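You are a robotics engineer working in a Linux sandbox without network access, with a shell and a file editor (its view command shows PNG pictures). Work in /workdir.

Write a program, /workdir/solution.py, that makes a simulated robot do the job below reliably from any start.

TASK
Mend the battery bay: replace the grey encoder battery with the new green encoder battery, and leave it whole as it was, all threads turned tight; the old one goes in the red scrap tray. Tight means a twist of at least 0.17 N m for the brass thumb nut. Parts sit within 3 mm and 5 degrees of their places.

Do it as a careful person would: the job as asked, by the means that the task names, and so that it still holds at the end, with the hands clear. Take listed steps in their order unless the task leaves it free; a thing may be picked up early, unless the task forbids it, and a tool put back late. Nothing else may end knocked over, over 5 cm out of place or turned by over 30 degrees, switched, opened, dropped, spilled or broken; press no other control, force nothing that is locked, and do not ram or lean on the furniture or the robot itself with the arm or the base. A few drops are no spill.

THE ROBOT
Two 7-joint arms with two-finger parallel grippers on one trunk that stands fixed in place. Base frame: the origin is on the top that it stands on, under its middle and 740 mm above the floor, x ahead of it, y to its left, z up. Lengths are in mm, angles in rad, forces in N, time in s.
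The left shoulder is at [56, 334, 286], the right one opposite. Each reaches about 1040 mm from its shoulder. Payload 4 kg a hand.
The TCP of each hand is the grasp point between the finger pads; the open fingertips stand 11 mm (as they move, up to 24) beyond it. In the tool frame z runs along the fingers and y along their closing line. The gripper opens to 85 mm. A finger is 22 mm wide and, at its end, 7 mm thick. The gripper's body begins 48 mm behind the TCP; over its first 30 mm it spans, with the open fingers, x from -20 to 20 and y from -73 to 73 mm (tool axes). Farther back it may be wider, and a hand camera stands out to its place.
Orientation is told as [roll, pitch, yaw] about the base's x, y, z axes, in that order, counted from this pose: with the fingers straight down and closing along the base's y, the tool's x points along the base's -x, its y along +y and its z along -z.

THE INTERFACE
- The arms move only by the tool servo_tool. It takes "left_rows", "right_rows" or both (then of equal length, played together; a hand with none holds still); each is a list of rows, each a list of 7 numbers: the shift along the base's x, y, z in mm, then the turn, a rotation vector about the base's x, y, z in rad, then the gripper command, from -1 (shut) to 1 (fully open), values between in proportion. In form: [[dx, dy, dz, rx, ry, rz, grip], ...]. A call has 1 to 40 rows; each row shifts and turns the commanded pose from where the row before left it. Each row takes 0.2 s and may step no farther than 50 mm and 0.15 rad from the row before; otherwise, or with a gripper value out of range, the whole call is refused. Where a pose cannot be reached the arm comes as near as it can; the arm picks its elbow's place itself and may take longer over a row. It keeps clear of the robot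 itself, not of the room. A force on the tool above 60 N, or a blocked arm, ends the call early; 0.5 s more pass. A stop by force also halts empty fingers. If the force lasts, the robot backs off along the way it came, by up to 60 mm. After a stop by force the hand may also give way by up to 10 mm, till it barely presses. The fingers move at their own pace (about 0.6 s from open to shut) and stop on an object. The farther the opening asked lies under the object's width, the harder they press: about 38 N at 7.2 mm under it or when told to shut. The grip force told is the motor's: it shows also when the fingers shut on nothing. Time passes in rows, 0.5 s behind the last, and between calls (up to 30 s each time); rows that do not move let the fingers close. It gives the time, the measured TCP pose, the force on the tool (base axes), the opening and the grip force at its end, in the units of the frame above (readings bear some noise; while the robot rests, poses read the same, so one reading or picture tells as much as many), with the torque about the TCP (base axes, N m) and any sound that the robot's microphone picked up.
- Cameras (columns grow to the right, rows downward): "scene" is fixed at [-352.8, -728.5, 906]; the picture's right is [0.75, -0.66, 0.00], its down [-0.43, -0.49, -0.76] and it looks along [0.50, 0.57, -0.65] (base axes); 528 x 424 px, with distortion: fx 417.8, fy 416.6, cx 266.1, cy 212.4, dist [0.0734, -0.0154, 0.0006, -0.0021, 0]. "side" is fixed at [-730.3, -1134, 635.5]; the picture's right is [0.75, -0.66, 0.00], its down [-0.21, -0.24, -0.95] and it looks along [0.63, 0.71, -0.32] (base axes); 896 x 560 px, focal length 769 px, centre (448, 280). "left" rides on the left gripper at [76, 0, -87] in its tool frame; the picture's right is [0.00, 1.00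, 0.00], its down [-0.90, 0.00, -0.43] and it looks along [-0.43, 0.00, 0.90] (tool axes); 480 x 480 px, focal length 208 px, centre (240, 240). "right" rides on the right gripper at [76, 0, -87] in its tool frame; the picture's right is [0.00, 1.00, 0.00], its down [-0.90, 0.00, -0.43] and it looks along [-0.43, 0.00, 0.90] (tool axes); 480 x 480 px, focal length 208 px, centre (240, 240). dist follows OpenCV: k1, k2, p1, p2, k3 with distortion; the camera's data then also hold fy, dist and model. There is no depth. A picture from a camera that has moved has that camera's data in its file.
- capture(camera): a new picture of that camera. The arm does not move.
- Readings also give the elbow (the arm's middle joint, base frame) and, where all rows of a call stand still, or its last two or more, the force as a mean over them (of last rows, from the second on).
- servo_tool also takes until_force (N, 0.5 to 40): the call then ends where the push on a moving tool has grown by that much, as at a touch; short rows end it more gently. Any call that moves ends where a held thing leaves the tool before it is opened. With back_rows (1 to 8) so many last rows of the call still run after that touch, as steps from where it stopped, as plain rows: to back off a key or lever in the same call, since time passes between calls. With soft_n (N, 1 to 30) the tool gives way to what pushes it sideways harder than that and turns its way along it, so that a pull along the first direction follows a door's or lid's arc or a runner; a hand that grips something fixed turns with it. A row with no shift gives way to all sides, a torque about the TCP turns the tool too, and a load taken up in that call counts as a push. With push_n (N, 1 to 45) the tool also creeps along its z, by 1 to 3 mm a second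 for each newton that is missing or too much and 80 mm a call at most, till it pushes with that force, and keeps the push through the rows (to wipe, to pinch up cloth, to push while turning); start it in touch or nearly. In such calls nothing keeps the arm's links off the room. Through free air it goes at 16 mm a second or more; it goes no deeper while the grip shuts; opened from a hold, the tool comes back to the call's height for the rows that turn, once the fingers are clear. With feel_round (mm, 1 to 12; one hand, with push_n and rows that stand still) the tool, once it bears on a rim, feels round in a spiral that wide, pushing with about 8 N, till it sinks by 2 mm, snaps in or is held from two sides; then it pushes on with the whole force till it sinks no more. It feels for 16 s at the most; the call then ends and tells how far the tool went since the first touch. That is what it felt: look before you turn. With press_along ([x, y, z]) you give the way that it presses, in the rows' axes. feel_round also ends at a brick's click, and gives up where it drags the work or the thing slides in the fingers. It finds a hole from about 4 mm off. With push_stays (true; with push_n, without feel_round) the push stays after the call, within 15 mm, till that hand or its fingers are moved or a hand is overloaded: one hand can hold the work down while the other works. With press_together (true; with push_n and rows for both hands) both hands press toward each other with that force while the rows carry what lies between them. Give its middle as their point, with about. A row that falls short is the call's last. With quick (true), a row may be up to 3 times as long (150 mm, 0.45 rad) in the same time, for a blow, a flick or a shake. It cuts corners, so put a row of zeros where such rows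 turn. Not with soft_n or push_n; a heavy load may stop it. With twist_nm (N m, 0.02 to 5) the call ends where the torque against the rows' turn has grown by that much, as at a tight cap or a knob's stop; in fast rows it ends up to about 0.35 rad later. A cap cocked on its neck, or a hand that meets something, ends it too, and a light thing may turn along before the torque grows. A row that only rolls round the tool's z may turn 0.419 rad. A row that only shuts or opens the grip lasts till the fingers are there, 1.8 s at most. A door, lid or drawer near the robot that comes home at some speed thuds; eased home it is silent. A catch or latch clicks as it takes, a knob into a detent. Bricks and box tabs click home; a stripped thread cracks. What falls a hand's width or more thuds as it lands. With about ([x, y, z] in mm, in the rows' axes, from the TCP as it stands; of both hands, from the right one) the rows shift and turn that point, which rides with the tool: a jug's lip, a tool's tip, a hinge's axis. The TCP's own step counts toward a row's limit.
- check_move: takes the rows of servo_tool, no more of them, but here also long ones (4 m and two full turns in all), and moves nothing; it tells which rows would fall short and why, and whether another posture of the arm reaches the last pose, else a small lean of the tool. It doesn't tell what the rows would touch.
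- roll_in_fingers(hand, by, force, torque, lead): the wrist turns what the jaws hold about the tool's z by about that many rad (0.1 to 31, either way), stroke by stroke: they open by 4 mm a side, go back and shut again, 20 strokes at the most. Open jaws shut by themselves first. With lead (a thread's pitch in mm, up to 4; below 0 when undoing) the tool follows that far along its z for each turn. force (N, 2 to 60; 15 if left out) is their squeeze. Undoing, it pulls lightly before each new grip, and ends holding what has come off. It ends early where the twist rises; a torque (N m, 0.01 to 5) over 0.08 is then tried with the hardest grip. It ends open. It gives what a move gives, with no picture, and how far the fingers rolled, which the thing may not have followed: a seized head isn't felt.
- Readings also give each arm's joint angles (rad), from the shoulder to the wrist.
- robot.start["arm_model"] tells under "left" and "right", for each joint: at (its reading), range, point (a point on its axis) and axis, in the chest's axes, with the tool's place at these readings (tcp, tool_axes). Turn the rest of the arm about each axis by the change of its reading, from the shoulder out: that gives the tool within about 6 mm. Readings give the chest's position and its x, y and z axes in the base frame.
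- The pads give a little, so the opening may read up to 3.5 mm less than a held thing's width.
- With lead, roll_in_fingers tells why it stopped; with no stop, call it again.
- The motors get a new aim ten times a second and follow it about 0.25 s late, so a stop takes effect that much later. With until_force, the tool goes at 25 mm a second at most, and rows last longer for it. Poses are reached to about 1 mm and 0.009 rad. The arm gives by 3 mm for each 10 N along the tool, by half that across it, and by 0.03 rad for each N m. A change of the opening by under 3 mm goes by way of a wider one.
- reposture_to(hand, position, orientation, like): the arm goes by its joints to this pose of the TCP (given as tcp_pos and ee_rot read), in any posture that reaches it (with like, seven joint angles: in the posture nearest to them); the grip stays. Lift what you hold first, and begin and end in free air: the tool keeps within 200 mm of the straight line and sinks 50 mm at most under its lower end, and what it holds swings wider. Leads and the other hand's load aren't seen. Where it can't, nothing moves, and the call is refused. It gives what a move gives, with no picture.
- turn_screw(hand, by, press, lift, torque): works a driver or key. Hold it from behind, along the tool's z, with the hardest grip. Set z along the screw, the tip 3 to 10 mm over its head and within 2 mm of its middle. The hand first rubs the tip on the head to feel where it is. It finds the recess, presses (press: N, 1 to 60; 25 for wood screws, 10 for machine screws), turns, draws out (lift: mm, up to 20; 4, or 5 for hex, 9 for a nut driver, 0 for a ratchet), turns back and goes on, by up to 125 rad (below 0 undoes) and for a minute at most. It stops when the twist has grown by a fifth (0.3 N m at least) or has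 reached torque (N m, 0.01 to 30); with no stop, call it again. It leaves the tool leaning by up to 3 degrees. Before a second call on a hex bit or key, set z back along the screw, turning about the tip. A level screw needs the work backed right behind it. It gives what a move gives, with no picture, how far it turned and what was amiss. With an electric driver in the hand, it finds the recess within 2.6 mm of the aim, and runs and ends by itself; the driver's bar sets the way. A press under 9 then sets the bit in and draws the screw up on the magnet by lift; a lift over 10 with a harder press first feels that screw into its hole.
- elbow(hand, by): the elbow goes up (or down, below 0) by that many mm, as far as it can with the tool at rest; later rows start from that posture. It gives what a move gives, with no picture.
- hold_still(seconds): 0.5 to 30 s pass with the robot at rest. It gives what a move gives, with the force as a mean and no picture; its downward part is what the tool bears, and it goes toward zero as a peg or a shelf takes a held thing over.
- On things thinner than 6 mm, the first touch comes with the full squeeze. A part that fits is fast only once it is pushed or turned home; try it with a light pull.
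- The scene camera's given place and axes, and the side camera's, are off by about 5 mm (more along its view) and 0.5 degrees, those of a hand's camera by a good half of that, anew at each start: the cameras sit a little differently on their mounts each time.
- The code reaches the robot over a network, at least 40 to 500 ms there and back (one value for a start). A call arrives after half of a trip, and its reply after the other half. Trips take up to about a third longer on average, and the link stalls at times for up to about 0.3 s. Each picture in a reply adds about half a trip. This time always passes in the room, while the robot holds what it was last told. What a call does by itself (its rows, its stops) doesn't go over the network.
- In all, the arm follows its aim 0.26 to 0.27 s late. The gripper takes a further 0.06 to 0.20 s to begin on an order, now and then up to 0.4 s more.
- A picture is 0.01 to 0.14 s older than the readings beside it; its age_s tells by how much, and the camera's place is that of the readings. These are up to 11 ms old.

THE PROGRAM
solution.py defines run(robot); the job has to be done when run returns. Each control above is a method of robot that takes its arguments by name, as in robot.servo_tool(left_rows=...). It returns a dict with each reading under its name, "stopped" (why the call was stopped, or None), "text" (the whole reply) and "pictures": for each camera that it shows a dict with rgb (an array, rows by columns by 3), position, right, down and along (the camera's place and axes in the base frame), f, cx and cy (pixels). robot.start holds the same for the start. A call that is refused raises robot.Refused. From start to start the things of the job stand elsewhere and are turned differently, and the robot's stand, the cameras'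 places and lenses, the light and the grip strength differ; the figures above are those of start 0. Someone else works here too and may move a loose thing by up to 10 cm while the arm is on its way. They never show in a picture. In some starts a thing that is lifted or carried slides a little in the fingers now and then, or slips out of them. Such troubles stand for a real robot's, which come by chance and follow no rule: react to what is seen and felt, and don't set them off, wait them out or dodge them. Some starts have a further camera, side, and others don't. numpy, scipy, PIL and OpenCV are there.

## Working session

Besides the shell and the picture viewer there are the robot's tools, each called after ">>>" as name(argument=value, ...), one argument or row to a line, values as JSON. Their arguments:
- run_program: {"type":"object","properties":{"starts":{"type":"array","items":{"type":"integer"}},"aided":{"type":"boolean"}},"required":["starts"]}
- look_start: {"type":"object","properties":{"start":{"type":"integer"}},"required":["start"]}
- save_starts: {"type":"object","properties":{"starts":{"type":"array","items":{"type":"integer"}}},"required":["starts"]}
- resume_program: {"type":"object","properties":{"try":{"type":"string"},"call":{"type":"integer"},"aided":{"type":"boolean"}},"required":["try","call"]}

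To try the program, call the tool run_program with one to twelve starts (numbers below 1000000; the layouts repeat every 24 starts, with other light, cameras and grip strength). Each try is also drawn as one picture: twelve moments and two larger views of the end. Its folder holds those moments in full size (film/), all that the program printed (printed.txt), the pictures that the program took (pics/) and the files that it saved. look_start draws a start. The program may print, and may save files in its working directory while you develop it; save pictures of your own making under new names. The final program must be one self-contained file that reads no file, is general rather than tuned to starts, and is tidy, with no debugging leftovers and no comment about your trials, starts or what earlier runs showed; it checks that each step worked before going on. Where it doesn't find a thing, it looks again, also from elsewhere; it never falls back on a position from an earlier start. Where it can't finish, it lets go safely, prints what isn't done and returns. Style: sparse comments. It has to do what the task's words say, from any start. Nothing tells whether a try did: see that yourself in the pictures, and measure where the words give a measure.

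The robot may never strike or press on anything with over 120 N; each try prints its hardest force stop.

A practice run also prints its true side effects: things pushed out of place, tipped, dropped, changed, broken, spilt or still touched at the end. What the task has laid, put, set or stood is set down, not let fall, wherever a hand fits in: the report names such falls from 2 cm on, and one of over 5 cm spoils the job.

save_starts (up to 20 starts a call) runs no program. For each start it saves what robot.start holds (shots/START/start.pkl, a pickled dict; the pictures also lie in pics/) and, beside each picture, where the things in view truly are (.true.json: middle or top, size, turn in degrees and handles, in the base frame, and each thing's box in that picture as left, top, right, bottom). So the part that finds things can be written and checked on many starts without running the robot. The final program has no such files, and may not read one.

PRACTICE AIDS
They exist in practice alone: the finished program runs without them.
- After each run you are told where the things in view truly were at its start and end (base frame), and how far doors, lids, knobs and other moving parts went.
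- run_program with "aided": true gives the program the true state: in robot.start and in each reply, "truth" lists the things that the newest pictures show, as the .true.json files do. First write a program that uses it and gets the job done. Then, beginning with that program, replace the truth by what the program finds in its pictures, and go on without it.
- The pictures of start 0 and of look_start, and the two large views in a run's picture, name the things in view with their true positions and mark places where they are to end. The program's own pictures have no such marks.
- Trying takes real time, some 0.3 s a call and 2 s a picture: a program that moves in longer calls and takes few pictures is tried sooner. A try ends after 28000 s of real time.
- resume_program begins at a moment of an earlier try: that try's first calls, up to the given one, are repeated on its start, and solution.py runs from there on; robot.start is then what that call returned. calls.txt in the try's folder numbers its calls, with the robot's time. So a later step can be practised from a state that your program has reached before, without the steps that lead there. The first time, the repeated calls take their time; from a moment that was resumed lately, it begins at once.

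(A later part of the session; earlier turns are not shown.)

>>> run_program(
  starts=[1,2,4,5,7,12,15,17,18,21],
  aided=true,
)

```text
start 1: the program ran to its end; ended at 31 s after 19 calls; force stops 0; side effects: none; picture: runs/011_start1/film.png
truly, at the start (base frame, mm): battery cover middle [115.0, 0.0, 87.0], turned -90.0 degrees; green encoder battery middle [7.0, -244.0, 13.0], turned -95.0 degrees; brass thumb nut middle [115.0, 56.0, 90.0], turned -90.0 degrees; brass thumb nut middle [115.0, -56.0, 90.0], turned -90.0 degrees; grey encoder battery middle [115.0, 0.0, 63.0], turned -90.0 degrees; red scrap tray top [47.0, 183.0, 4.0], turned -103.0 degrees; gripper leaflet middle [214.0, -690.0, 133.0], turned -90.0 degrees; carton leaflet middle [234.0, 910.0, 133.0], turned -90.0 degrees; red tape gun middle [-86.0, 644.0, 29.0], turned 10.0 degrees
truly, at the end (base frame, mm): battery cover middle [115.0, 0.0, 87.0], turned -90.0 degrees; green encoder battery middle [7.0, -244.0, 13.0], turned -95.0 degrees; brass thumb nut middle [115.0, 56.0, 90.0], turned -90.0 degrees; brass thumb nut middle [115.0, -56.0, 90.0], turned -90.0 degrees; grey encoder battery middle [115.0, 0.0, 63.0], turned -90.0 degrees; red scrap tray top [47.0, 183.0, 4.0], turned -103.0 degrees; battery leaflet middle [271.0, 107.0, 128.0], turned -90.0 degrees; gripper leaflet middle [214.0, -690.0, 133.0], turned -90.0 degrees; scrap tray middle [47.0, 183.0, 13.0], turned -103.0 degrees; blue air fitting middle [10.0, -470.0, 13.0], turned -90.0 degrees; knurled nut middle [-60.0, -470.0, 8.0], turned -90.0 degrees; jaw sensor middle [5.0, -540.0, 14.0], turned -90.0 degrees
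['stopped', 'text', 'taken', 'pictures']
[7.0, -244.0, 13.0] [7.0, -244.0, 13.0] [271.0, 107.0, 128.0] -90.0

start 2: the program ran to its end; ended at 33 s after 19 calls; force stops 0; side effects: none; picture: runs/011_start2/film.png
truly, at the start (base frame, mm): battery cover middle [115.0, 0.0, 87.0], turned -90.0 degrees; green encoder battery middle [51.0, -114.0, 13.0], turned 137.0 degrees; brass thumb nut middle [115.0, 56.0, 90.0], turned -90.0 degrees; brass thumb nut middle [115.0, -56.0, 90.0], turned -90.0 degrees; grey encoder battery middle [115.0, 0.0, 63.0], turned -90.0 degrees; red scrap tray top [102.0, 207.0, 4.0], turned -85.0 degrees; gripper leaflet middle [214.0, -690.0, 133.0], turned -90.0 degrees; carton leaflet middle [234.0, 910.0, 133.0], turned -90.0 degrees; red tape gun middle [-86.0, 644.0, 29.0], turned 10.0 degrees
truly, at the end (base frame, mm): battery cover middle [115.0, 0.0, 87.0], turned -90.0 degrees; green encoder battery middle [51.0, -114.0, 13.0], turned 137.0 degrees; brass thumb nut middle [115.0, 56.0, 90.0], turned -90.0 degrees; brass thumb nut middle [115.0, -56.0, 90.0], turned -90.0 degrees; grey encoder battery middle [115.0, 0.0, 63.0], turned -90.0 degrees; red scrap tray top [102.0, 207.0, 4.0], turned -85.0 degrees; battery leaflet middle [254.0, -89.0, 128.0], turned -89.0 degrees; scrap tray middle [102.0, 207.0, 13.0], turned -85.0 degrees; gripper leaflet middle [214.0, -690.0, 133.0], turned -90.0 degrees; blue air fitting middle [10.0, -470.0, 13.0], turned -90.0 degrees
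['stopped', 'text', 'taken', 'pictures']
[51.0, -114.0, 13.0] [51.0, -114.0, 13.0] [254.0, -89.0, 128.0] -89.0

start 4: the program ran to its end; ended at 30 s after 19 calls; force stops 0; side effects: none; picture: runs/011_start4/film.png
truly, at the start (base frame, mm): battery cover middle [115.0, 0.0, 87.0], turned -90.0 degrees; green encoder battery middle [88.0, -133.0, 13.0], turned 97.0 degrees; brass thumb nut middle [115.0, 56.0, 90.0], turned -90.0 degrees; brass thumb nut middle [115.0, -56.0, 90.0], turned -90.0 degrees; grey encoder battery middle [115.0, 0.0, 63.0], turned -90.0 degrees; red scrap tray top [37.0, 196.0, 4.0], turned -75.0 degrees; gripper leaflet middle [214.0, -690.0, 133.0], turned -90.0 degrees; carton leaflet middle [234.0, 910.0, 133.0], turned -90.0 degrees; red tape gun middle [-86.0, 644.0, 29.0], turned 10.0 degrees
truly, at the end (base frame, mm): battery cover middle [115.0, 0.0, 87.0], turned -90.0 degrees; green encoder battery middle [88.0, -133.0, 13.0], turned 97.0 degrees; brass thumb nut middle [115.0, 56.0, 90.0], turned -90.0 degrees; brass thumb nut middle [115.0, -56.0, 90.0], turned -90.0 degrees; grey encoder battery middle [115.0, 0.0, 63.0], turned -90.0 degrees; red scrap tray top [37.0, 196.0, 4.0], turned -75.0 degrees; battery leaflet middle [270.0, -43.0, 128.0], turned -88.0 degrees; scrap tray middle [37.0, 196.0, 13.0], turned -75.0 degrees; gripper leaflet middle [214.0, -690.0, 133.0], turned -90.0 degrees; blue air fitting middle [10.0, -470.0, 13.0], turned -90.0 degrees; knurled nut middle [-60.0, -470.0, 8.0], turned -90.0 degrees
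['stopped', 'text', 'taken', 'pictures']
[88.0, -133.0, 13.0] [88.0, -133.0, 13.0] [270.0, -43.0, 128.0] -88.0

start 5: the program ran to its end; ended at 32 s after 18 calls; force stops 0; side effects: none; picture: runs/011_start5/film.png
truly, at the start (base frame, mm): battery cover middle [165.0, 0.0, 87.0], turned -90.0 degrees; green encoder battery middle [52.0, -230.0, 13.0], turned 96.0 degrees; brass thumb nut middle [165.0, 56.0, 90.0], turned -90.0 degrees; brass thumb nut middle [165.0, -56.0, 90.0], turned -90.0 degrees; grey encoder battery middle [165.0, 0.0, 63.0], turned -90.0 degrees; red scrap tray top [153.0, 198.0, 4.0], turned -74.0 degrees; gripper leaflet middle [264.0, -690.0, 133.0], turned -90.0 degrees; battery leaflet middle [311.0, -79.0, 128.0], turned -91.0 degrees; jaw sensor middle [55.0, -540.0, 14.0], turned -90.0 degrees; blue air fitting middle [60.0, -470.0, 13.0], turned -90.0 degrees; scrap tray middle [153.0, 198.0, 13.0], turned -74.0 degrees; spacer bush middle [-15.0, -540.0, 8.0], turned -180.0 degrees; knurled nut middle [-10.0, -470.0, 8.0], turned -90.0 degrees; sliding jaw middle [-85.0, -543.0, 19.0], turned 90.0 degrees; gripper finger middle [-85.0, -471.0, 26.0], turned 90.0 degrees
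truly, at the end (base frame, mm): battery cover middle [165.0, 0.0, 87.0], turned -90.0 degrees; green encoder battery middle [52.0, -230.0, 13.0], turned 96.0 degrees; brass thumb nut middle [165.0, 56.0, 90.0], turned -90.0 degrees; brass thumb nut middle [165.0, -56.0, 90.0], turned -90.0 degrees; grey encoder battery middle [165.0, 0.0, 63.0], turned -90.0 degrees; red scrap tray top [153.0, 198.0, 4.0], turned -74.0 degrees; gripper leaflet middle [264.0, -690.0, 133.0], turned -90.0 degrees; battery leaflet middle [311.0, -79.0, 128.0], turned -91.0 degrees; jaw sensor middle [55.0, -540.0, 14.0], turned -90.0 degrees; blue air fitting middle [60.0, -470.0, 13.0], turned -90.0 degrees; scrap tray middle [153.0, 198.0, 13.0], turned -74.0 degrees; knurled nut middle [-10.0, -470.0, 8.0], turned -90.0 degrees; spacer bush middle [-15.0, -540.0, 8.0], turned -180.0 degrees; gripper finger middle [-85.0, -471.0, 26.0], turned 90.0 degrees; sliding jaw middle [-85.0, -543.0, 19.0], turned 90.0 degrees
['stopped', 'text', 'taken', 'pictures']
[52.0, -230.0, 13.0] [52.0, -230.0, 13.0] [311.0, -79.0, 128.0] -91.0

start 7: the program ran to its end; ended at 34 s after 19 calls; force stops 0; side effects: none; picture: runs/011_start7/film.png
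truly, at the start (base frame, mm): battery cover middle [115.0, 0.0, 87.0], turned -90.0 degrees; green encoder battery middle [43.0, -249.0, 13.0], turned 6.0 degrees; brass thumb nut middle [115.0, 56.0, 90.0], turned -90.0 degrees; brass thumb nut middle [115.0, -56.0, 90.0], turned -90.0 degrees; grey encoder battery middle [115.0, 0.0, 63.0], turned -90.0 degrees; red scrap tray top [59.0, 185.0, 4.0], turned -129.0 degrees; gripper leaflet middle [214.0, -690.0, 133.0], turned -90.0 degrees; carton leaflet middle [234.0, 910.0, 133.0], turned -90.0 degrees; red tape gun middle [-86.0, 644.0, 29.0], turned 10.0 degrees
truly, at the end (base frame, mm): battery cover middle [115.0, 0.0, 87.0], turned -90.0 degrees; green encoder battery middle [43.0, -249.0, 13.0], turned 6.0 degrees; brass thumb nut middle [115.0, 56.0, 90.0], turned -90.0 degrees; brass thumb nut middle [115.0, -56.0, 90.0], turned -90.0 degrees; grey encoder battery middle [115.0, 0.0, 63.0], turned -90.0 degrees; red scrap tray top [59.0, 185.0, 4.0], turned -129.0 degrees; battery leaflet middle [264.0, 88.0, 128.0], turned -95.0 degrees; gripper leaflet middle [214.0, -690.0, 133.0], turned -90.0 degrees; scrap tray middle [59.0, 185.0, 13.0], turned -129.0 degrees; blue air fitting middle [10.0, -470.0, 13.0], turned -90.0 degrees; knurled nut middle [-60.0, -470.0, 8.0], turned -90.0 degrees; gripper finger middle [-135.0, -471.0, 26.0], turned 90.0 degrees; jaw sensor middle [5.0, -540.0, 14.0], turned -90.0 degrees
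['stopped', 'text', 'taken', 'pictures']
[43.0, -249.0, 13.0] [43.0, -249.0, 13.0] [264.0, 88.0, 128.0] -95.0

start 12: the program ran to its end; ended at 34 s after 19 calls; force stops 0; side effects: none; picture: runs/011_start12/film.png
truly, at the start (base frame, mm): battery cover middle [115.0, 0.0, 87.0], turned -90.0 degrees; green encoder battery middle [168.0, -117.0, 13.0], turned 9.0 degrees; brass thumb nut middle [115.0, 56.0, 90.0], turned -90.0 degrees; brass thumb nut middle [115.0, -56.0, 90.0], turned -90.0 degrees; grey encoder battery middle [115.0, 0.0, 63.0], turned -90.0 degrees; red scrap tray top [84.0, 177.0, 4.0], turned -117.0 degrees; gripper leaflet middle [214.0, -690.0, 133.0], turned -90.0 degrees; carton leaflet middle [234.0, 910.0, 133.0], turned -90.0 degrees; red tape gun middle [-86.0, 644.0, 29.0], turned 10.0 degrees
truly, at the end (base frame, mm): battery cover middle [115.0, 0.0, 87.0], turned -90.0 degrees; green encoder battery middle [168.0, -117.0, 13.0], turned 9.0 degrees; brass thumb nut middle [115.0, 56.0, 90.0], turned -90.0 degrees; brass thumb nut middle [115.0, -56.0, 90.0], turned -90.0 degrees; grey encoder battery middle [115.0, 0.0, 63.0], turned -90.0 degrees; red scrap tray top [84.0, 177.0, 4.0], turned -117.0 degrees; battery leaflet middle [279.0, -17.0, 128.0], turned -88.0 degrees; scrap tray middle [84.0, 177.0, 13.0], turned -117.0 degrees; gripper leaflet middle [214.0, -690.0, 133.0], turned -90.0 degrees
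['stopped', 'text', 'taken', 'pictures']
[168.0, -117.0, 13.0] [168.0, -117.0, 13.0] [279.0, -17.0, 128.0] -88.0

start 15: the program ran to its end; ended at 34 s after 18 calls; force stops 0; side effects: none; picture: runs/011_start15/film.png
truly, at the start (base frame, mm): battery cover middle [165.0, 0.0, 87.0], turned -90.0 degrees; green encoder battery middle [80.0, -93.0, 13.0], turned -160.0 degrees; brass thumb nut middle [165.0, 56.0, 90.0], turned -90.0 degrees; brass thumb nut middle [165.0, -56.0, 90.0], turned -90.0 degrees; grey encoder battery middle [165.0, 0.0, 63.0], turned -90.0 degrees; red scrap tray top [61.0, 199.0, 4.0], turned -78.0 degrees; gripper leaflet middle [264.0, -690.0, 133.0], turned -90.0 degrees; jaw sensor middle [55.0, -540.0, 14.0], turned -90.0 degrees; blue air fitting middle [60.0, -470.0, 13.0], turned -90.0 degrees; battery leaflet middle [304.0, 42.0, 128.0], turned -97.0 degrees; spacer bush middle [-15.0, -540.0, 8.0], turned -180.0 degrees; knurled nut middle [-10.0, -470.0, 8.0], turned -90.0 degrees; sliding jaw middle [-85.0, -543.0, 19.0], turned 90.0 degrees; gripper finger middle [-85.0, -471.0, 26.0], turned 90.0 degrees
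truly, at the end (base frame, mm): battery cover middle [165.0, 0.0, 87.0], turned -90.0 degrees; green encoder battery middle [80.0, -93.0, 13.0], turned -160.0 degrees; brass thumb nut middle [165.0, 56.0, 90.0], turned -90.0 degrees; brass thumb nut middle [165.0, -56.0, 90.0], turned -90.0 degrees; grey encoder battery middle [165.0, 0.0, 63.0], turned -90.0 degrees; red scrap tray top [61.0, 199.0, 4.0], turned -78.0 degrees; gripper leaflet middle [264.0, -690.0, 133.0], turned -90.0 degrees; battery leaflet middle [304.0, 42.0, 128.0], turned -97.0 degrees; scrap tray middle [61.0, 199.0, 13.0], turned -78.0 degrees; jaw sensor middle [55.0, -540.0, 14.0], turned -90.0 degrees; blue air fitting middle [60.0, -470.0, 13.0], turned -90.0 degrees; spacer bush middle [-15.0, -540.0, 8.0], turned -180.0 degrees; knurled nut middle [-10.0, -470.0, 8.0], turned -90.0 degrees; sliding jaw middle [-85.0, -543.0, 19.0], turned 90.0 degrees; gripper finger middle [-85.0, -471.0, 26.0], turned 90.0 degrees
['stopped', 'text', 'taken', 'pictures']
[80.0, -93.0, 13.0] [80.0, -93.0, 13.0] [304.0, 42.0, 128.0] -97.0

start 17: the program ran to its end; ended at 29 s after 19 calls; force stops 0; side effects: none; picture: runs/011_start17/film.png
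truly, at the start (base frame, mm): battery cover middle [115.0, 0.0, 87.0], turned -90.0 degrees; green encoder battery middle [122.0, -191.0, 13.0], turned -116.0 degrees; brass thumb nut middle [115.0, 56.0, 90.0], turned -90.0 degrees; brass thumb nut middle [115.0, -56.0, 90.0], turned -90.0 degrees; grey encoder battery middle [115.0, 0.0, 63.0], turned -90.0 degrees; red scrap tray top [28.0, 183.0, 4.0], turned -108.0 degrees; gripper leaflet middle [214.0, -690.0, 133.0], turned -90.0 degrees; carton leaflet middle [234.0, 910.0, 133.0], turned -90.0 degrees; red tape gun middle [-86.0, 644.0, 29.0], turned 10.0 degrees
truly, at the end (base frame, mm): battery cover middle [115.0, 0.0, 87.0], turned -90.0 degrees; green encoder battery middle [122.0, -191.0, 13.0], turned -116.0 degrees; brass thumb nut middle [115.0, 56.0, 90.0], turned -90.0 degrees; brass thumb nut middle [115.0, -56.0, 90.0], turned -90.0 degrees; grey encoder battery middle [115.0, 0.0, 63.0], turned -90.0 degrees; red scrap tray top [28.0, 183.0, 4.0], turned -108.0 degrees; battery leaflet middle [237.0, -72.0, 128.0], turned -90.0 degrees; gripper leaflet middle [214.0, -690.0, 133.0], turned -90.0 degrees; scrap tray middle [28.0, 183.0, 13.0], turned -108.0 degrees; blue air fitting middle [10.0, -470.0, 13.0], turned -90.0 degrees; knurled nut middle [-60.0, -470.0, 8.0], turned -90.0 degrees; jaw sensor middle [5.0, -540.0, 14.0], turned -90.0 degrees; gripper finger middle [-135.0, -471.0, 26.0], turned 90.0 degrees
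['stopped', 'text', 'taken', 'pictures']
[122.0, -191.0, 13.0] [122.0, -191.0, 13.0] [237.0, -72.0, 128.0] -90.0

start 18: the program ran to its end; ended at 36 s after 18 calls; force stops 0; side effects: none; picture: runs/011_start18/film.png
truly, at the start (base frame, mm): battery cover middle [165.0, 0.0, 87.0], turned -90.0 degrees; green encoder battery middle [109.0, -195.0, 13.0], turned 143.0 degrees; brass thumb nut middle [165.0, 56.0, 90.0], turned -90.0 degrees; brass thumb nut middle [165.0, -56.0, 90.0], turned -90.0 degrees; grey encoder battery middle [165.0, 0.0, 63.0], turned -90.0 degrees; red scrap tray top [113.0, 171.0, 4.0], turned -101.0 degrees; gripper leaflet middle [264.0, -690.0, 133.0], turned -90.0 degrees; jaw sensor middle [55.0, -540.0, 14.0], turned -90.0 degrees; blue air fitting middle [60.0, -470.0, 13.0], turned -90.0 degrees; spacer bush middle [-15.0, -540.0, 8.0], turned -180.0 degrees; knurled nut middle [-10.0, -470.0, 8.0], turned -90.0 degrees; battery leaflet middle [315.0, -90.0, 128.0], turned -93.0 degrees; sliding jaw middle [-85.0, -543.0, 19.0], turned 90.0 degrees; gripper finger middle [-85.0, -471.0, 26.0], turned 90.0 degrees; scrap tray middle [113.0, 171.0, 13.0], turned -101.0 degrees
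truly, at the end (base frame, mm): battery cover middle [165.0, 0.0, 87.0], turned -90.0 degrees; green encoder battery middle [109.0, -195.0, 13.0], turned 143.0 degrees; brass thumb nut middle [165.0, 56.0, 90.0], turned -90.0 degrees; brass thumb nut middle [165.0, -56.0, 90.0], turned -90.0 degrees; grey encoder battery middle [165.0, 0.0, 63.0], turned -90.0 degrees; red scrap tray top [113.0, 171.0, 4.0], turned -101.0 degrees; gripper leaflet middle [264.0, -690.0, 133.0], turned -90.0 degrees; battery leaflet middle [315.0, -90.0, 128.0], turned -93.0 degrees; jaw sensor middle [55.0, -540.0, 14.0], turned -90.0 degrees; blue air fitting middle [60.0, -470.0, 13.0], turned -90.0 degrees; scrap tray middle [113.0, 171.0, 13.0], turned -101.0 degrees; spacer bush middle [-15.0, -540.0, 8.0], turned -180.0 degrees; knurled nut middle [-10.0, -470.0, 8.0], turned -90.0 degrees; gripper finger middle [-85.0, -471.0, 26.0], turned 90.0 degrees; sliding jaw middle [-85.0, -543.0, 19.0], turned 90.0 degrees
['stopped', 'text', 'taken', 'pictures']
[109.0, -195.0, 13.0] [109.0, -195.0, 13.0] [315.0, -90.0, 128.0] -93.0

start 21: the program ran to its end; ended at 30 s after 19 calls; force stops 0; side effects: none; picture: runs/011_start21/film.png
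truly, at the start (base frame, mm): battery cover middle [115.0, 0.0, 87.0], turned -90.0 degrees; green encoder battery middle [189.0, -48.0, 13.0], turned -89.0 degrees; brass thumb nut middle [115.0, 56.0, 90.0], turned -90.0 degrees; brass thumb nut middle [115.0, -56.0, 90.0], turned -90.0 degrees; grey encoder battery middle [115.0, 0.0, 63.0], turned -90.0 degrees; red scrap tray top [60.0, 178.0, 4.0], turned -114.0 degrees; gripper leaflet middle [214.0, -690.0, 133.0], turned -90.0 degrees; carton leaflet middle [234.0, 910.0, 133.0], turned -90.0 degrees; red tape gun middle [-86.0, 644.0, 29.0], turned 10.0 degrees
truly, at the end (base frame, mm): battery cover middle [115.0, 0.0, 87.0], turned -90.0 degrees; green encoder battery middle [189.0, -48.0, 13.0], turned -89.0 degrees; brass thumb nut middle [115.0, 56.0, 90.0], turned -90.0 degrees; brass thumb nut middle [115.0, -56.0, 90.0], turned -90.0 degrees; grey encoder battery middle [115.0, 0.0, 63.0], turned -90.0 degrees; red scrap tray top [60.0, 178.0, 4.0], turned -114.0 degrees; battery leaflet middle [278.0, -10.0, 128.0], turned -91.0 degrees; scrap tray middle [60.0, 178.0, 13.0], turned -114.0 degrees; gripper leaflet middle [214.0, -690.0, 133.0], turned -90.0 degrees
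['stopped', 'text', 'taken', 'pictures']
[189.0, -48.0, 13.0] [189.0, -48.0, 13.0] [278.0, -10.0, 128.0] -91.0
```

```bash
ls /workdir/runs; ls /workdir/runs/011*; df -h /workdir | tail -1
```

```text
003_start0
004_start0
005_start0
006_start0
007_start0
008_start0
009_start0
010_start0
011_start1
011_start12
011_start15
011_start17
011_start18
011_start2
011_start21
011_start4
011_start5
011_start7
/workdir/runs/011_start1:
calls.txt
data.pkl
film
film.png
pics
printed.txt
solution.py

/workdir/runs/011_start12:
calls.txt
data.pkl
film
film.png
pics
printed.txt
solution.py

/workdir/runs/011_start15:
calls.txt
data.pkl
film
film.png
pics
printed.txt
solution.py

/workdir/runs/011_start17:
calls.txt
data.pkl
film
film.png
pics
printed.txt
solution.py

/workdir/runs/011_start18:
calls.txt
data.pkl
film
film.png
pics
printed.txt
solution.py

/workdir/runs/011_start2:
calls.txt
data.pkl
film
film.png
pics
printed.txt
solution.py

/workdir/runs/011_start21:
calls.txt
data.pkl
film
film.png
pics
printed.txt
solution.py

/workdir/runs/011_start4:
calls.txt
data.pkl
film
film.png
pics
printed.txt
solution.py

/workdir/runs/011_start5:
calls.txt
data.pkl
film
film.png
pics
printed.txt
solution.py

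/workdir/runs/011_start7:
calls.txt
data.pkl
film
film.png
pics
printed.txt
solution.py
/dev/vda        252G  1.7G   80G   3% /
```

```bash
cd /workdir/dev
cat > dat.py <<'E'
import pickle,glob,numpy as np,cv2
S=[1,2,4,5,7,12,15,17,18,21]
def load(s): return {d['tag']:d for d in pickle.load(open(f'/workdir/runs/011_start{s}/data.pkl','rb'))}
def grid(ims,cols,out='/tmp/m.png',sc=1):
    ims=[cv2.resize(a,None,fx=sc,fy=sc,interpolation=cv2.INTER_AREA if sc<1 else cv2.INTER_CUBIC) if sc!=1 else a for a in ims]
    h=max(a.shape[0] for a in ims); w=max(a.shape[1] for a in ims)
    M=np.zeros((-(-len(ims)//cols)*h,cols*w,3),np.uint8)
    for i,a in enumerate(ims):
        if a.ndim==2: a=np.dstack([a]*3)
        M[i//cols*h:i//cols*h+a.shape[0],i%cols*w:i%cols*w+a.shape[1]]=a
    cv2.imwrite(out,M[:,:,::-1])
E
python3 -c "
from dat import *
ims=[]
for s in (2,5,17,18,21):
    D=load(s); ims+=[D[t]['pic']['rgb'] for t in ('s1','s2','c180','c90','n0')]
grid(ims,5,sc=0.75)"
```

```text
(no output)
```

View /tmp/m.png

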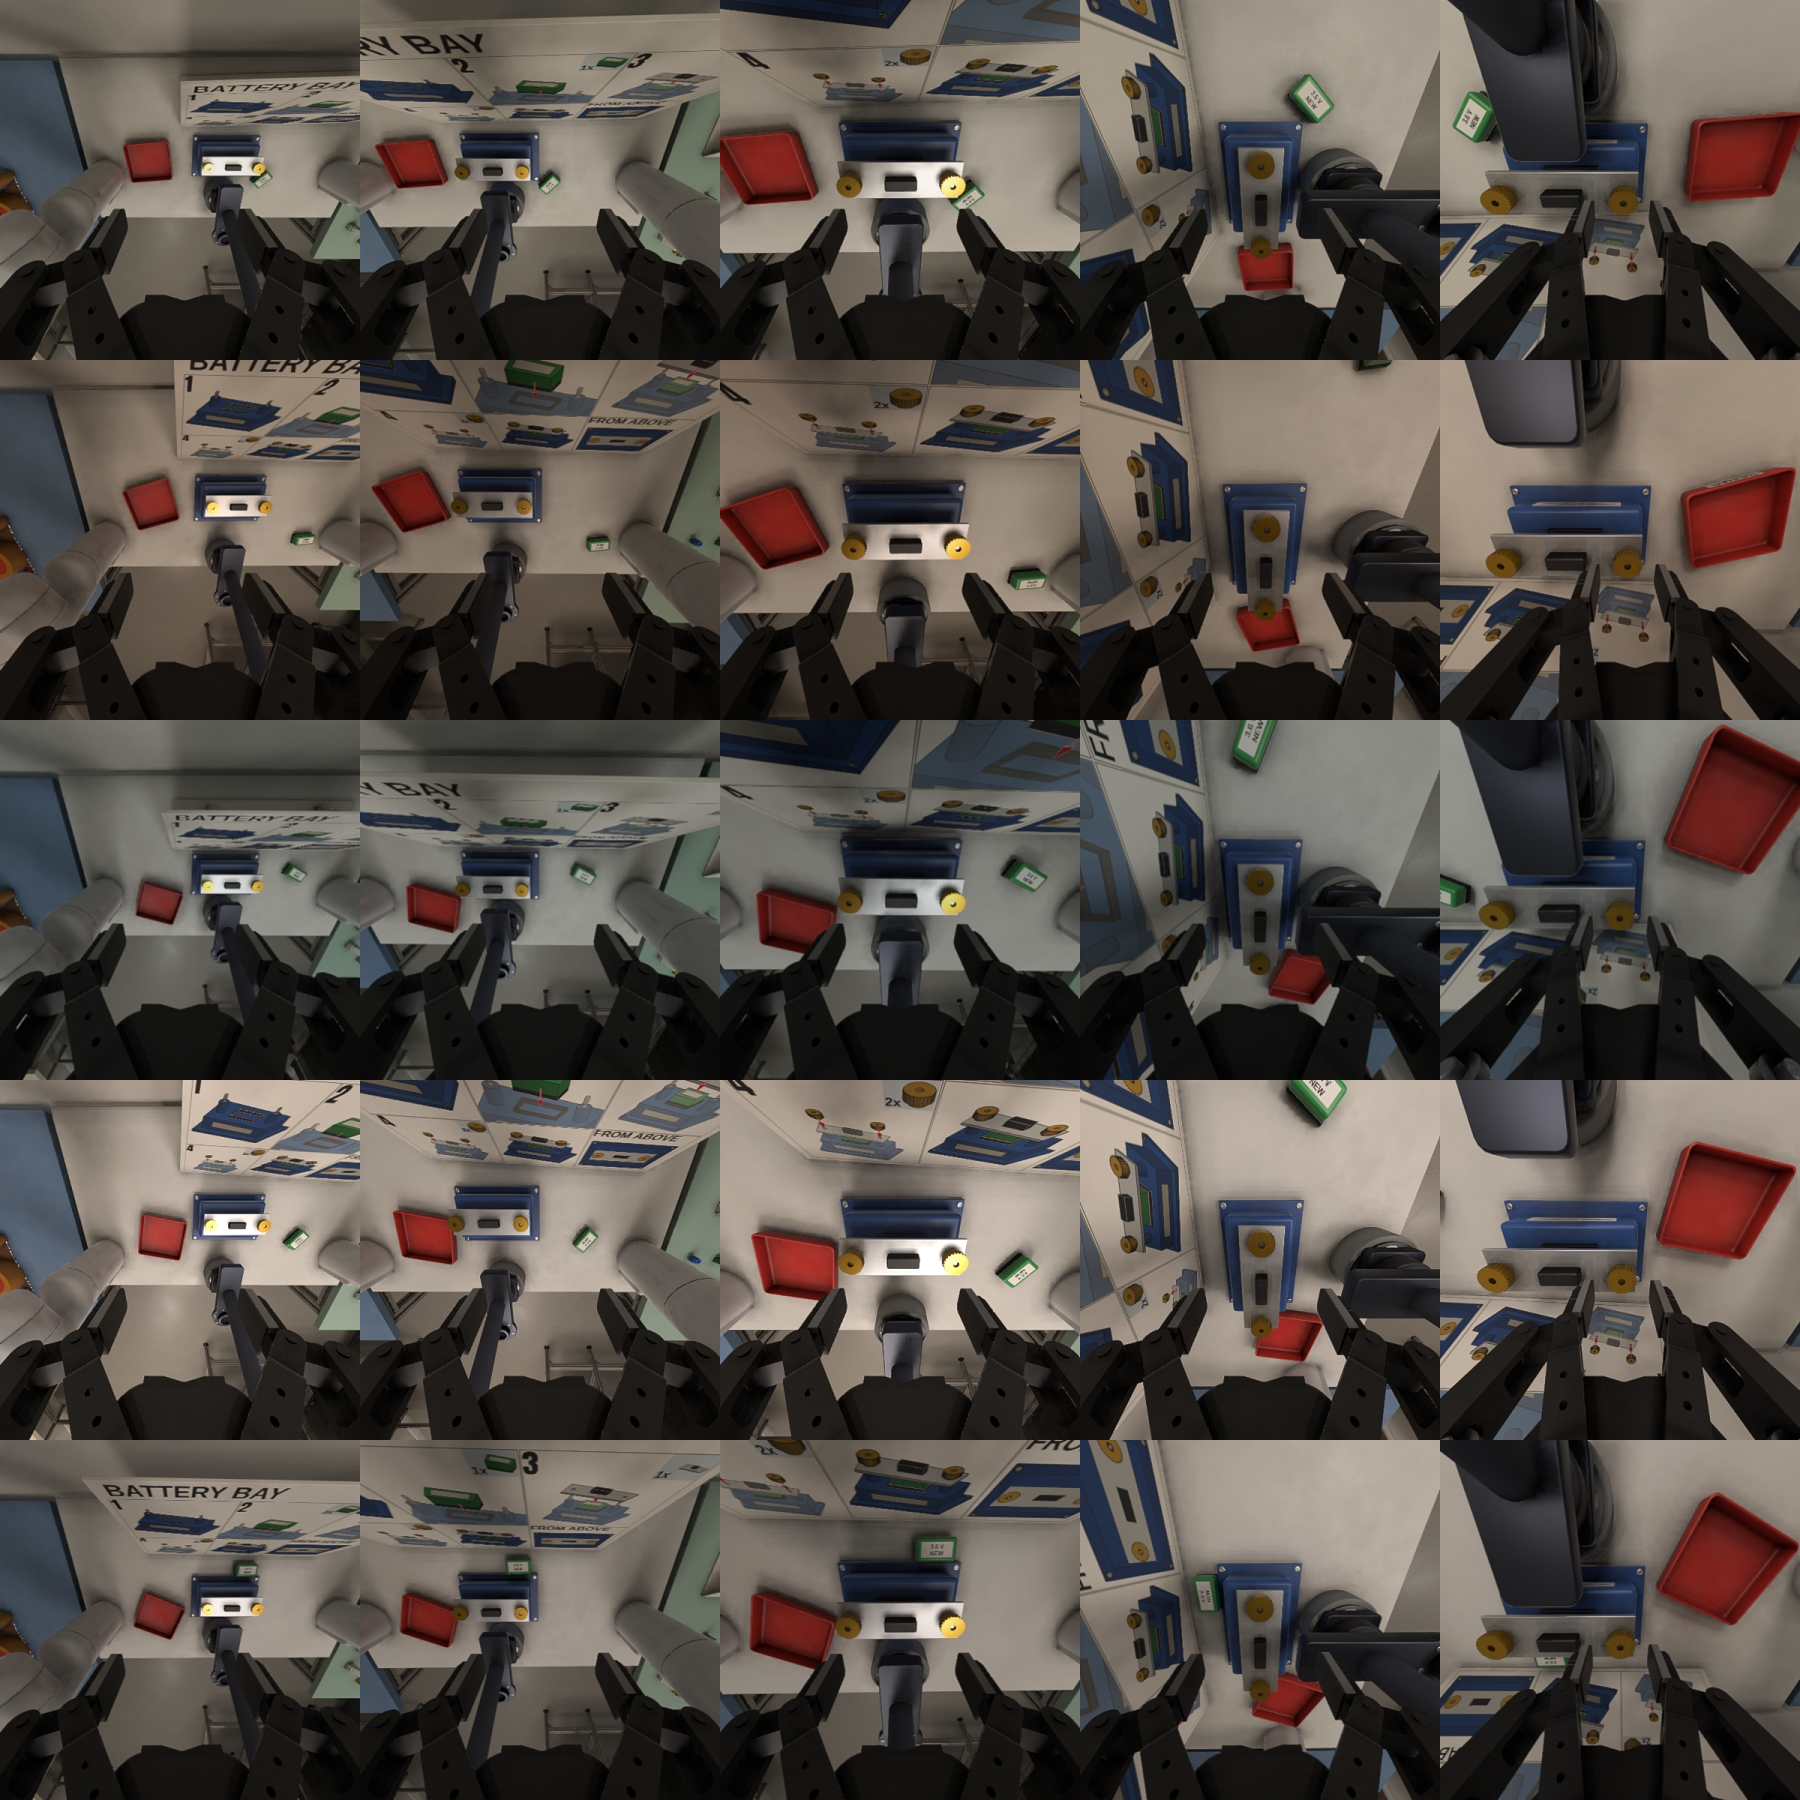

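```bash
cd /workdir/dev; cat > v0.py <<'E'
import numpy as np, cv2, json
from scipy.spatial.transform import Rotation as Rot
from scipy.optimize import least_squares
HUES={'brass':(44,19,0.42),'green':(130,38,0.36),'red':(2,16,0.5),'blue':(220,20,0.45)}
class View:
    def __init__(s,pic,mount=np.zeros(6)):
        s.f,s.c=pic['f'],np.array([pic['cx'],pic['cy']])
        s.C0=np.array(pic['position'],float); s.R0=np.array([pic['right'],pic['down'],pic['along']],float)
        rgb=pic['rgb'].astype(np.float32)
        px=rgb[::4,::4].reshape(-1,3); v=px.min(1); lo,hi=np.percentile(v,[70,94])
        s.img=rgb/np.median(px[(v>=lo)&(v<=hi)],0)
        s.mount(mount)
    def mount(s,m):
        s.C=s.C0+m[:3]@s.R0; s.R=Rot.from_rotvec(m[3:]).as_matrix()@s.R0
    def project(s,P):
        q=(np.asarray(P)-s.C)@s.R.T
        return q[...,:2]/np.maximum(q[...,2:],1)*s.f+s.c
    def ground(s,px,z):
        px=np.asarray(px,float); d=np.concatenate([(px-s.c)/s.f,np.ones(px.shape[:-1]+(1,))],-1)@s.R
        return s.C+d*((z-s.C[2])/d[...,2:])
    def mask(s,name):
        if not hasattr(s,'hsv'):
            big=cv2.resize(cv2.GaussianBlur(s.img,(0,0),0.7),None,fx=2,fy=2)
            s.hsv=cv2.cvtColor(big,cv2.COLOR_RGB2HSV)
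        H,S,V=cv2.split(s.hsv); h,dh,sm=HUES[name]
        m=(abs((H-h+180)%360-180)<dh)&(S>sm)&(S*V>0.08)
        return cv2.morphologyEx(m.astype(np.uint8),cv2.MORPH_OPEN,np.ones((3,3),np.uint8))
def loadpic(path):
    p=json.load(open(path+'.json')); p['rgb']=cv2.imread(path+'.png')[:,:,::-1]; return p
E
python3 -c "
from dat import *
from v0 import *
ims=[]
for s,t in ((2,'s1'),(2,'c180'),(17,'s2'),(17,'c90'),(21,'c180'),(5,'c90'),(18,'c180'),(7,'g'),(15,'n1')):
    v=View(load(s)[t]['pic']); a=np.clip(cv2.resize(v.img,None,fx=2,fy=2)*190,0,255).astype(np.uint8)
    for n,c in (('brass',(255,0,255)),('green',(255,0,0)),('red',(0,255,255)),('blue',(255,255,0))):
        cv2.drawContours(a,cv2.findContours(v.mask(n),0,1)[0],-1,c,1)
    ims.append(a[230:680,250:850])
grid(ims,3)"
```

```text
(no output)
```

View /tmp/m.png

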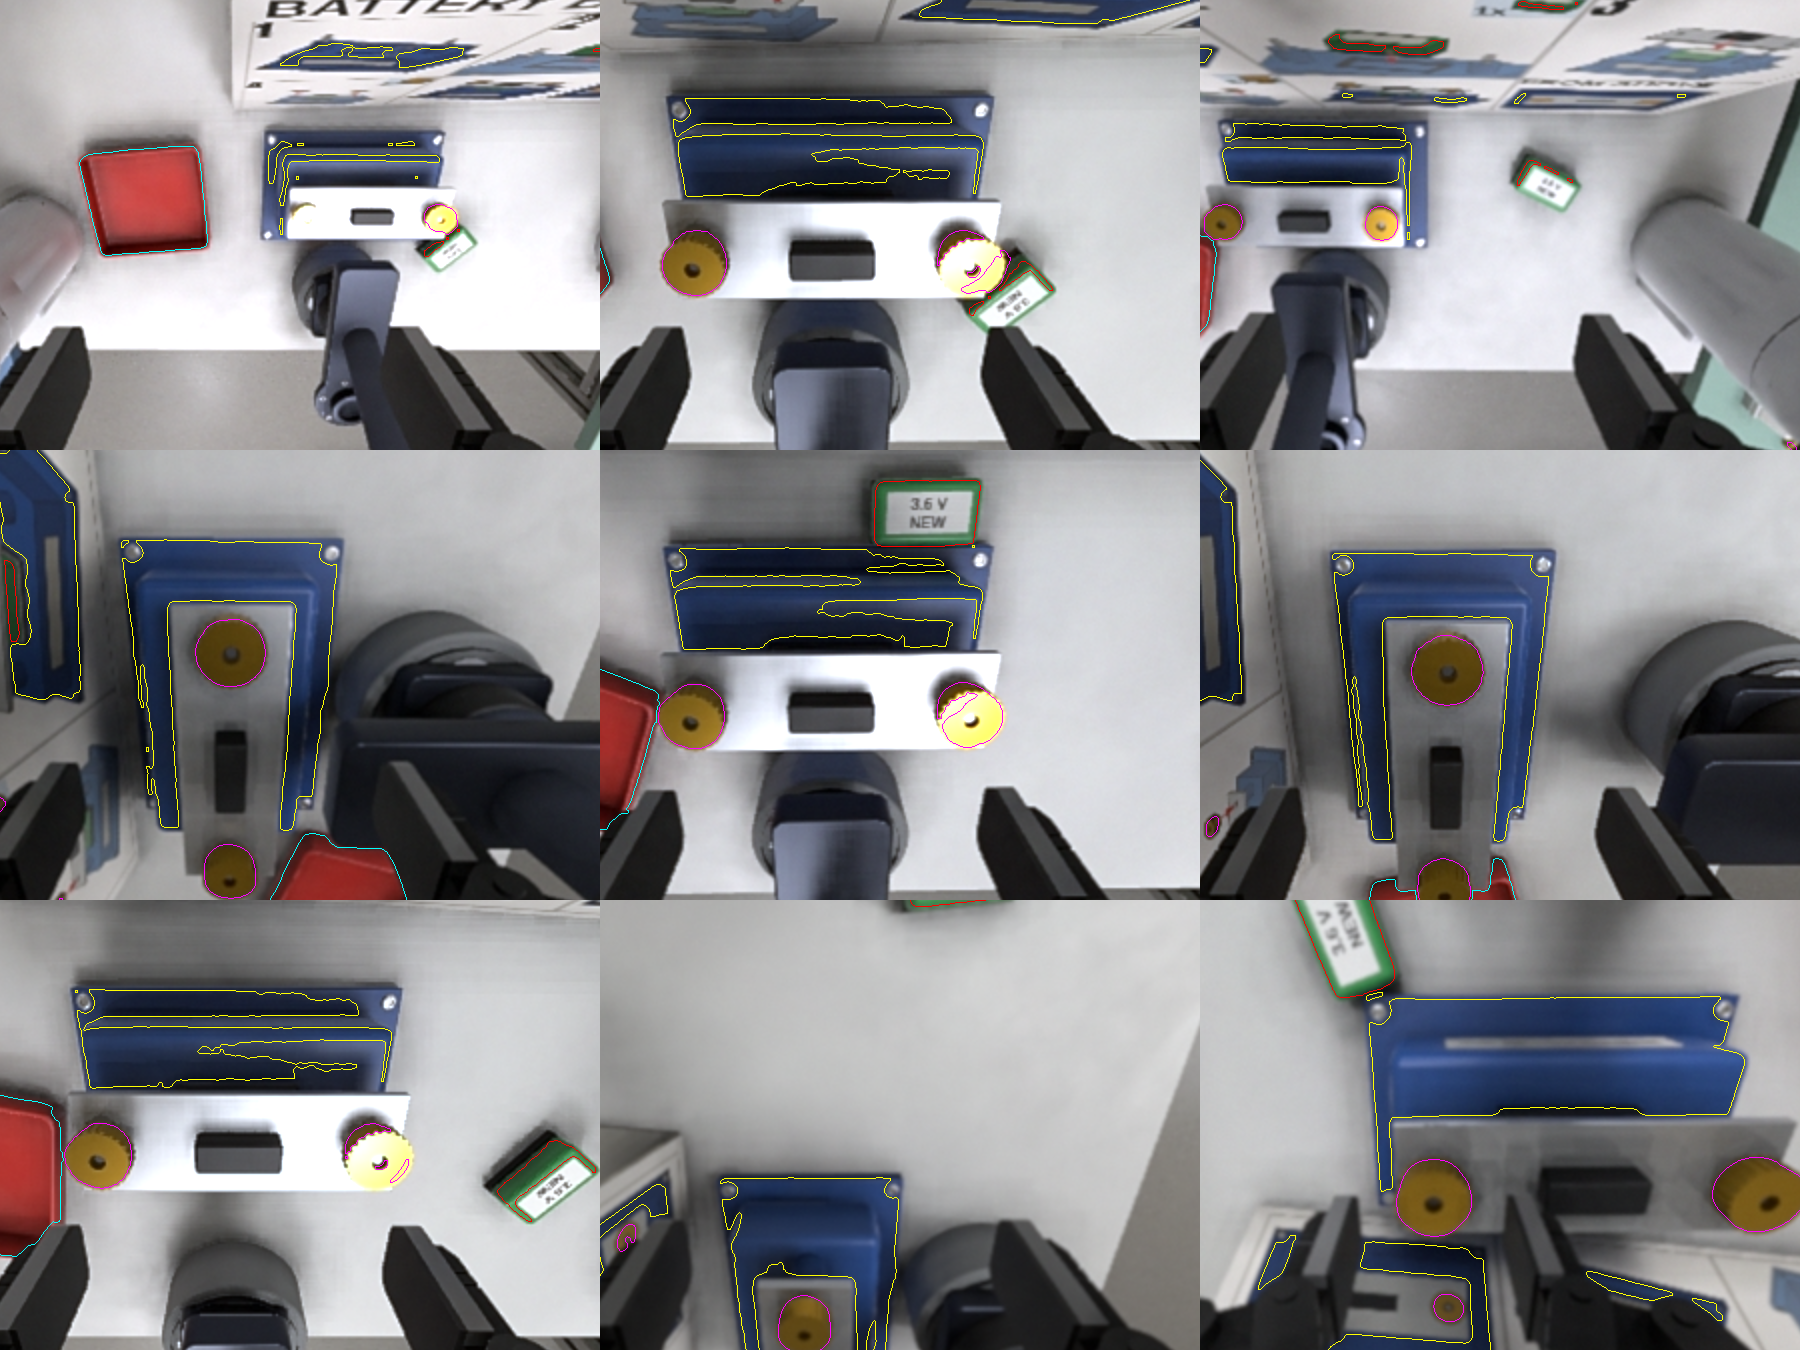

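```bash
cd /workdir/dev; python3 - <<'E'
s=open('v0.py').read()
s=s.replace("HUES={'brass':(44,19,0.42),'green':(130,38,0.36),'red':(2,16,0.5),'blue':(220,20,0.45)}","HUES={'brass':(46,22,0.2),'green':(130,36,0.13),'red':(2,16,0.3),'blue':(222,22,0.25)}")
s=s.replace("s.img=rgb/np.median(px[(v>=lo)&(v<=hi)],0)","w=np.median(px[(v>=lo)&(v<=hi)],0); s.img=np.minimum(rgb/w,250/w.max())")
s=s.replace("""        m=(abs((H-h+180)%360-180)<dh)&(S>sm)&(S*V>0.08)
""","""        c=S*V*(abs((H-h+180)%360-180)<dh)
        m=(c>0.45*cv2.dilate(c,np.ones((7,7),np.uint8)))&(S>sm)&(c>0.07)
""")
s+='''
def ring(r,z,n=32):
    a=np.arange(n)*2*np.pi/n; return np.c_[r*np.cos(a),r*np.sin(a),np.full(n,z)]
DIRS=ring(1,0,36)[:,:2]
def blobs(v,name,least=20):
    cs=cv2.findContours(v.mask(name),cv2.RETR_EXTERNAL,cv2.CHAIN_APPROX_NONE)[0]
    return [c[:,0]/2-0.25 for c in cs if cv2.contourArea(c)>4*least]
def support(px): return (px@DIRS.T).max(0)
def spot(v,P,r,sign=1):
    c=v.project(P); rp=r*v.f/((P-v.C)@v.R[2])
    g=v.img[...,0]*sign
    d=cv2.GaussianBlur(g,(0,0),rp*0.7)-cv2.GaussianBlur(g,(0,0),rp*1.1)
    w=cv2.getRectSubPix(d,(11,11),tuple(map(float,c))); w=cv2.resize(w,None,fx=8,fy=8,interpolation=cv2.INTER_CUBIC)
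    _,m,_,l=cv2.minMaxLoc(w); return c+(np.array(l)+0.5)/8-5.5,m
'''
open('v0.py','w').write(s)
E
cat > t1.py <<'E'
from dat import *
from v0 import *
import sys
NUT=np.r_[ring(12.3,0),ring(12.3,16)]
for use in (['s2','c180','c90','c0'],['s1','s2','c180','c90','c0','n0','n1']):
  print(use)
  for s in S:
    D=load(s); bx=165 if s in(5,15,18) else 115
    V={t:View(d['pic']) for t,d in D.items()}
    obs=[]
    for t,v in V.items():
        B=blobs(v,'brass')
        for sg in (1,-1):
            h=support(v.project(NUT+[bx,56*sg,82]))
            e=[np.abs(support(b)-h).mean() for b in B]
            if e and min(e)<6: obs.append((t,sg,support(B[np.argmin(e)])))
    def res(x):
        out=[]
        for t in use: V[t].mount(np.r_[x[:3],x[3:6]/200])
        for t,sg,h in obs:
            if t in use: out.append((support(V[t].project(NUT+[x[6]+sg*x[8],x[7]+sg*56,82]))+x[9]-h)/0.35)
        return np.r_[np.concatenate(out),x[:3]/[1,1,2],x[3:6]*2]
    r=least_squares(res,[0]*6+[bx+2,1,0,0],loss='soft_l1'); x=r.x
    errs=[]
    for t,sg,h in obs:
        if (t,sg) in (('n0',1),('n1',-1)):
            V[t].mount(np.r_[x[:3],x[3:6]/200])
            q=least_squares(lambda p:support(V[t].project(NUT+[bx+p[0],56*sg+p[1],82]))+p[2]-h,[0,0,0]).x; errs+=list(q.round(2))
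            q=least_squares(lambda p:support(V[t].project(NUT+[bx+p[0],56*sg+p[1],82+p[2]]))+x[9]-h,[0,0,0]).x; errs+=[q[2].round(1)]
    x[6]-=bx
    print(s,len(obs),x.round(2).tolist(),'rms %.2f'%(np.sqrt((r.fun**2).mean())*.35),np.array(errs).tolist())
E
python3 t1.py
```

```text
['s2', 'c180', 'c90', 'c0']
1 13 [-1.0, -2.34, -3.2, -0.3, -0.54, -0.52, 0.22, -0.05, 0.11, -0.76] rms 0.63 [0.37, -0.29, -0.64, 0.6, 0.46, -0.26, -0.49, 1.4]
2 16 [-1.78, -2.76, 3.76, -0.21, -0.58, -0.44, 0.61, -0.03, 0.18, -0.77] rms 0.84 [0.01, 0.13, -0.64, 0.6, 0.29, 0.18, -0.62, 0.7]
4 16 [-0.31, -2.65, 2.84, -0.46, -1.59, 0.04, 0.16, 0.56, 0.26, -0.69] rms 0.73 [-0.15, 0.44, -0.61, 0.3, -0.28, 0.5, -0.55, 0.7]
5 6 [-0.01, -0.28, 6.18, 0.21, 0.38, 0.29, -5.69, -4.29, -0.02, -0.66] rms 0.58 []
7 14 [-4.0, -0.58, 7.4, 0.17, -1.65, -0.64, -0.2, -0.24, 0.12, -0.9] rms 0.74 [-0.49, -0.17, -0.88, -0.1, -0.44, -0.34, -0.59, 1.6]
12 16 [4.14, -0.87, -0.5, 0.47, -0.77, -0.17, -0.11, -0.03, 0.22, -0.78] rms 0.70 [-0.24, 0.04, -0.71, 0.3, -0.27, -0.31, -0.63, 0.8]
15 16 [0.37, -0.44, 1.37, 0.02, 0.88, -1.16, -0.02, -0.54, 0.31, -0.89] rms 0.79 [-0.09, -0.03, -0.48, 2.2, -0.27, -0.19, -0.62, 1.5]
17 15 [0.04, 0.03, 2.58, 0.85, -0.33, -0.31, 0.26, -0.64, 0.39, -0.81] rms 0.68 [-0.31, -0.57, -0.64, 0.8, 0.24, -0.57, -0.51, 1.6]
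18 16 [-1.1, -2.71, 5.21, 0.77, 0.15, -0.95, 0.86, 0.13, 0.44, -0.68] rms 0.69 [0.44, 0.2, -0.68, -0.2, 0.44, 0.2, -0.76, -0.6]
21 12 [-1.17, -5.62, 4.8, -0.19, -2.11, -0.39, 0.51, -0.37, -0.14, -0.86] rms 0.71 []
['s1', 's2', 'c180', 'c90', 'c0', 'n0', 'n1']
1 13 [-0.47, -2.71, -2.97, 0.06, 0.0, -0.56, 0.23, -0.08, 0.09, -0.89] rms 0.81 [0.23, -0.18, -0.67, 1.2, 0.31, -0.13, -0.53, 2.0]
2 16 [-1.72, -2.4, 3.5, -0.52, -0.52, -0.05, 0.49, 0.11, -0.0, -0.86] rms 1.55 [0.2, 0.19, -0.59, 1.4, 0.49, 0.24, -0.57, 1.5]
4 16 [-0.01, -2.42, 2.63, -0.63, -1.33, 0.37, 0.04, 0.65, 0.17, -0.75] rms 0.94 [-0.0, 0.58, -0.57, 0.8, -0.13, 0.65, -0.51, 1.2]
5 6 [-0.02, -0.31, 6.31, 0.35, 0.37, 0.42, -5.93, -4.26, 0.09, -0.7] rms 0.59 []
7 14 [-2.93, -0.15, 7.14, -0.26, -0.43, -0.26, -0.22, -0.02, 0.01, -0.93] rms 0.91 [-0.32, 0.09, -0.83, 0.4, -0.28, -0.08, -0.54, 2.0]
12 16 [4.36, -0.61, -0.9, 0.15, -0.59, 0.24, -0.14, 0.01, 0.08, -0.84] rms 0.90 [-0.15, 0.14, -0.65, 1.0, -0.18, -0.2, -0.57, 1.5]
15 16 [0.25, 0.1, 1.11, -0.57, 0.87, -0.58, -0.03, -0.42, 0.12, -0.84] rms 0.90 [0.07, -0.09, -0.44, 2.2, -0.12, -0.26, -0.57, 1.4]
17 15 [0.11, 0.62, 2.35, 0.17, -0.23, 1.22, 0.15, -0.6, -0.11, -0.81] rms 0.83 [-0.17, -0.46, -0.6, 1.1, 0.39, -0.45, -0.47, 1.8]
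18 16 [-1.06, -2.56, 4.88, 0.65, 0.13, -0.26, 0.74, 0.22, 0.23, -0.79] rms 0.96 [0.57, 0.32, -0.62, 0.8, 0.58, 0.32, -0.7, 0.4]
21 12 [-0.8, -5.87, 4.89, 0.14, -1.77, -1.09, 0.52, -0.35, 0.09, -0.91] rms 0.80 []
```

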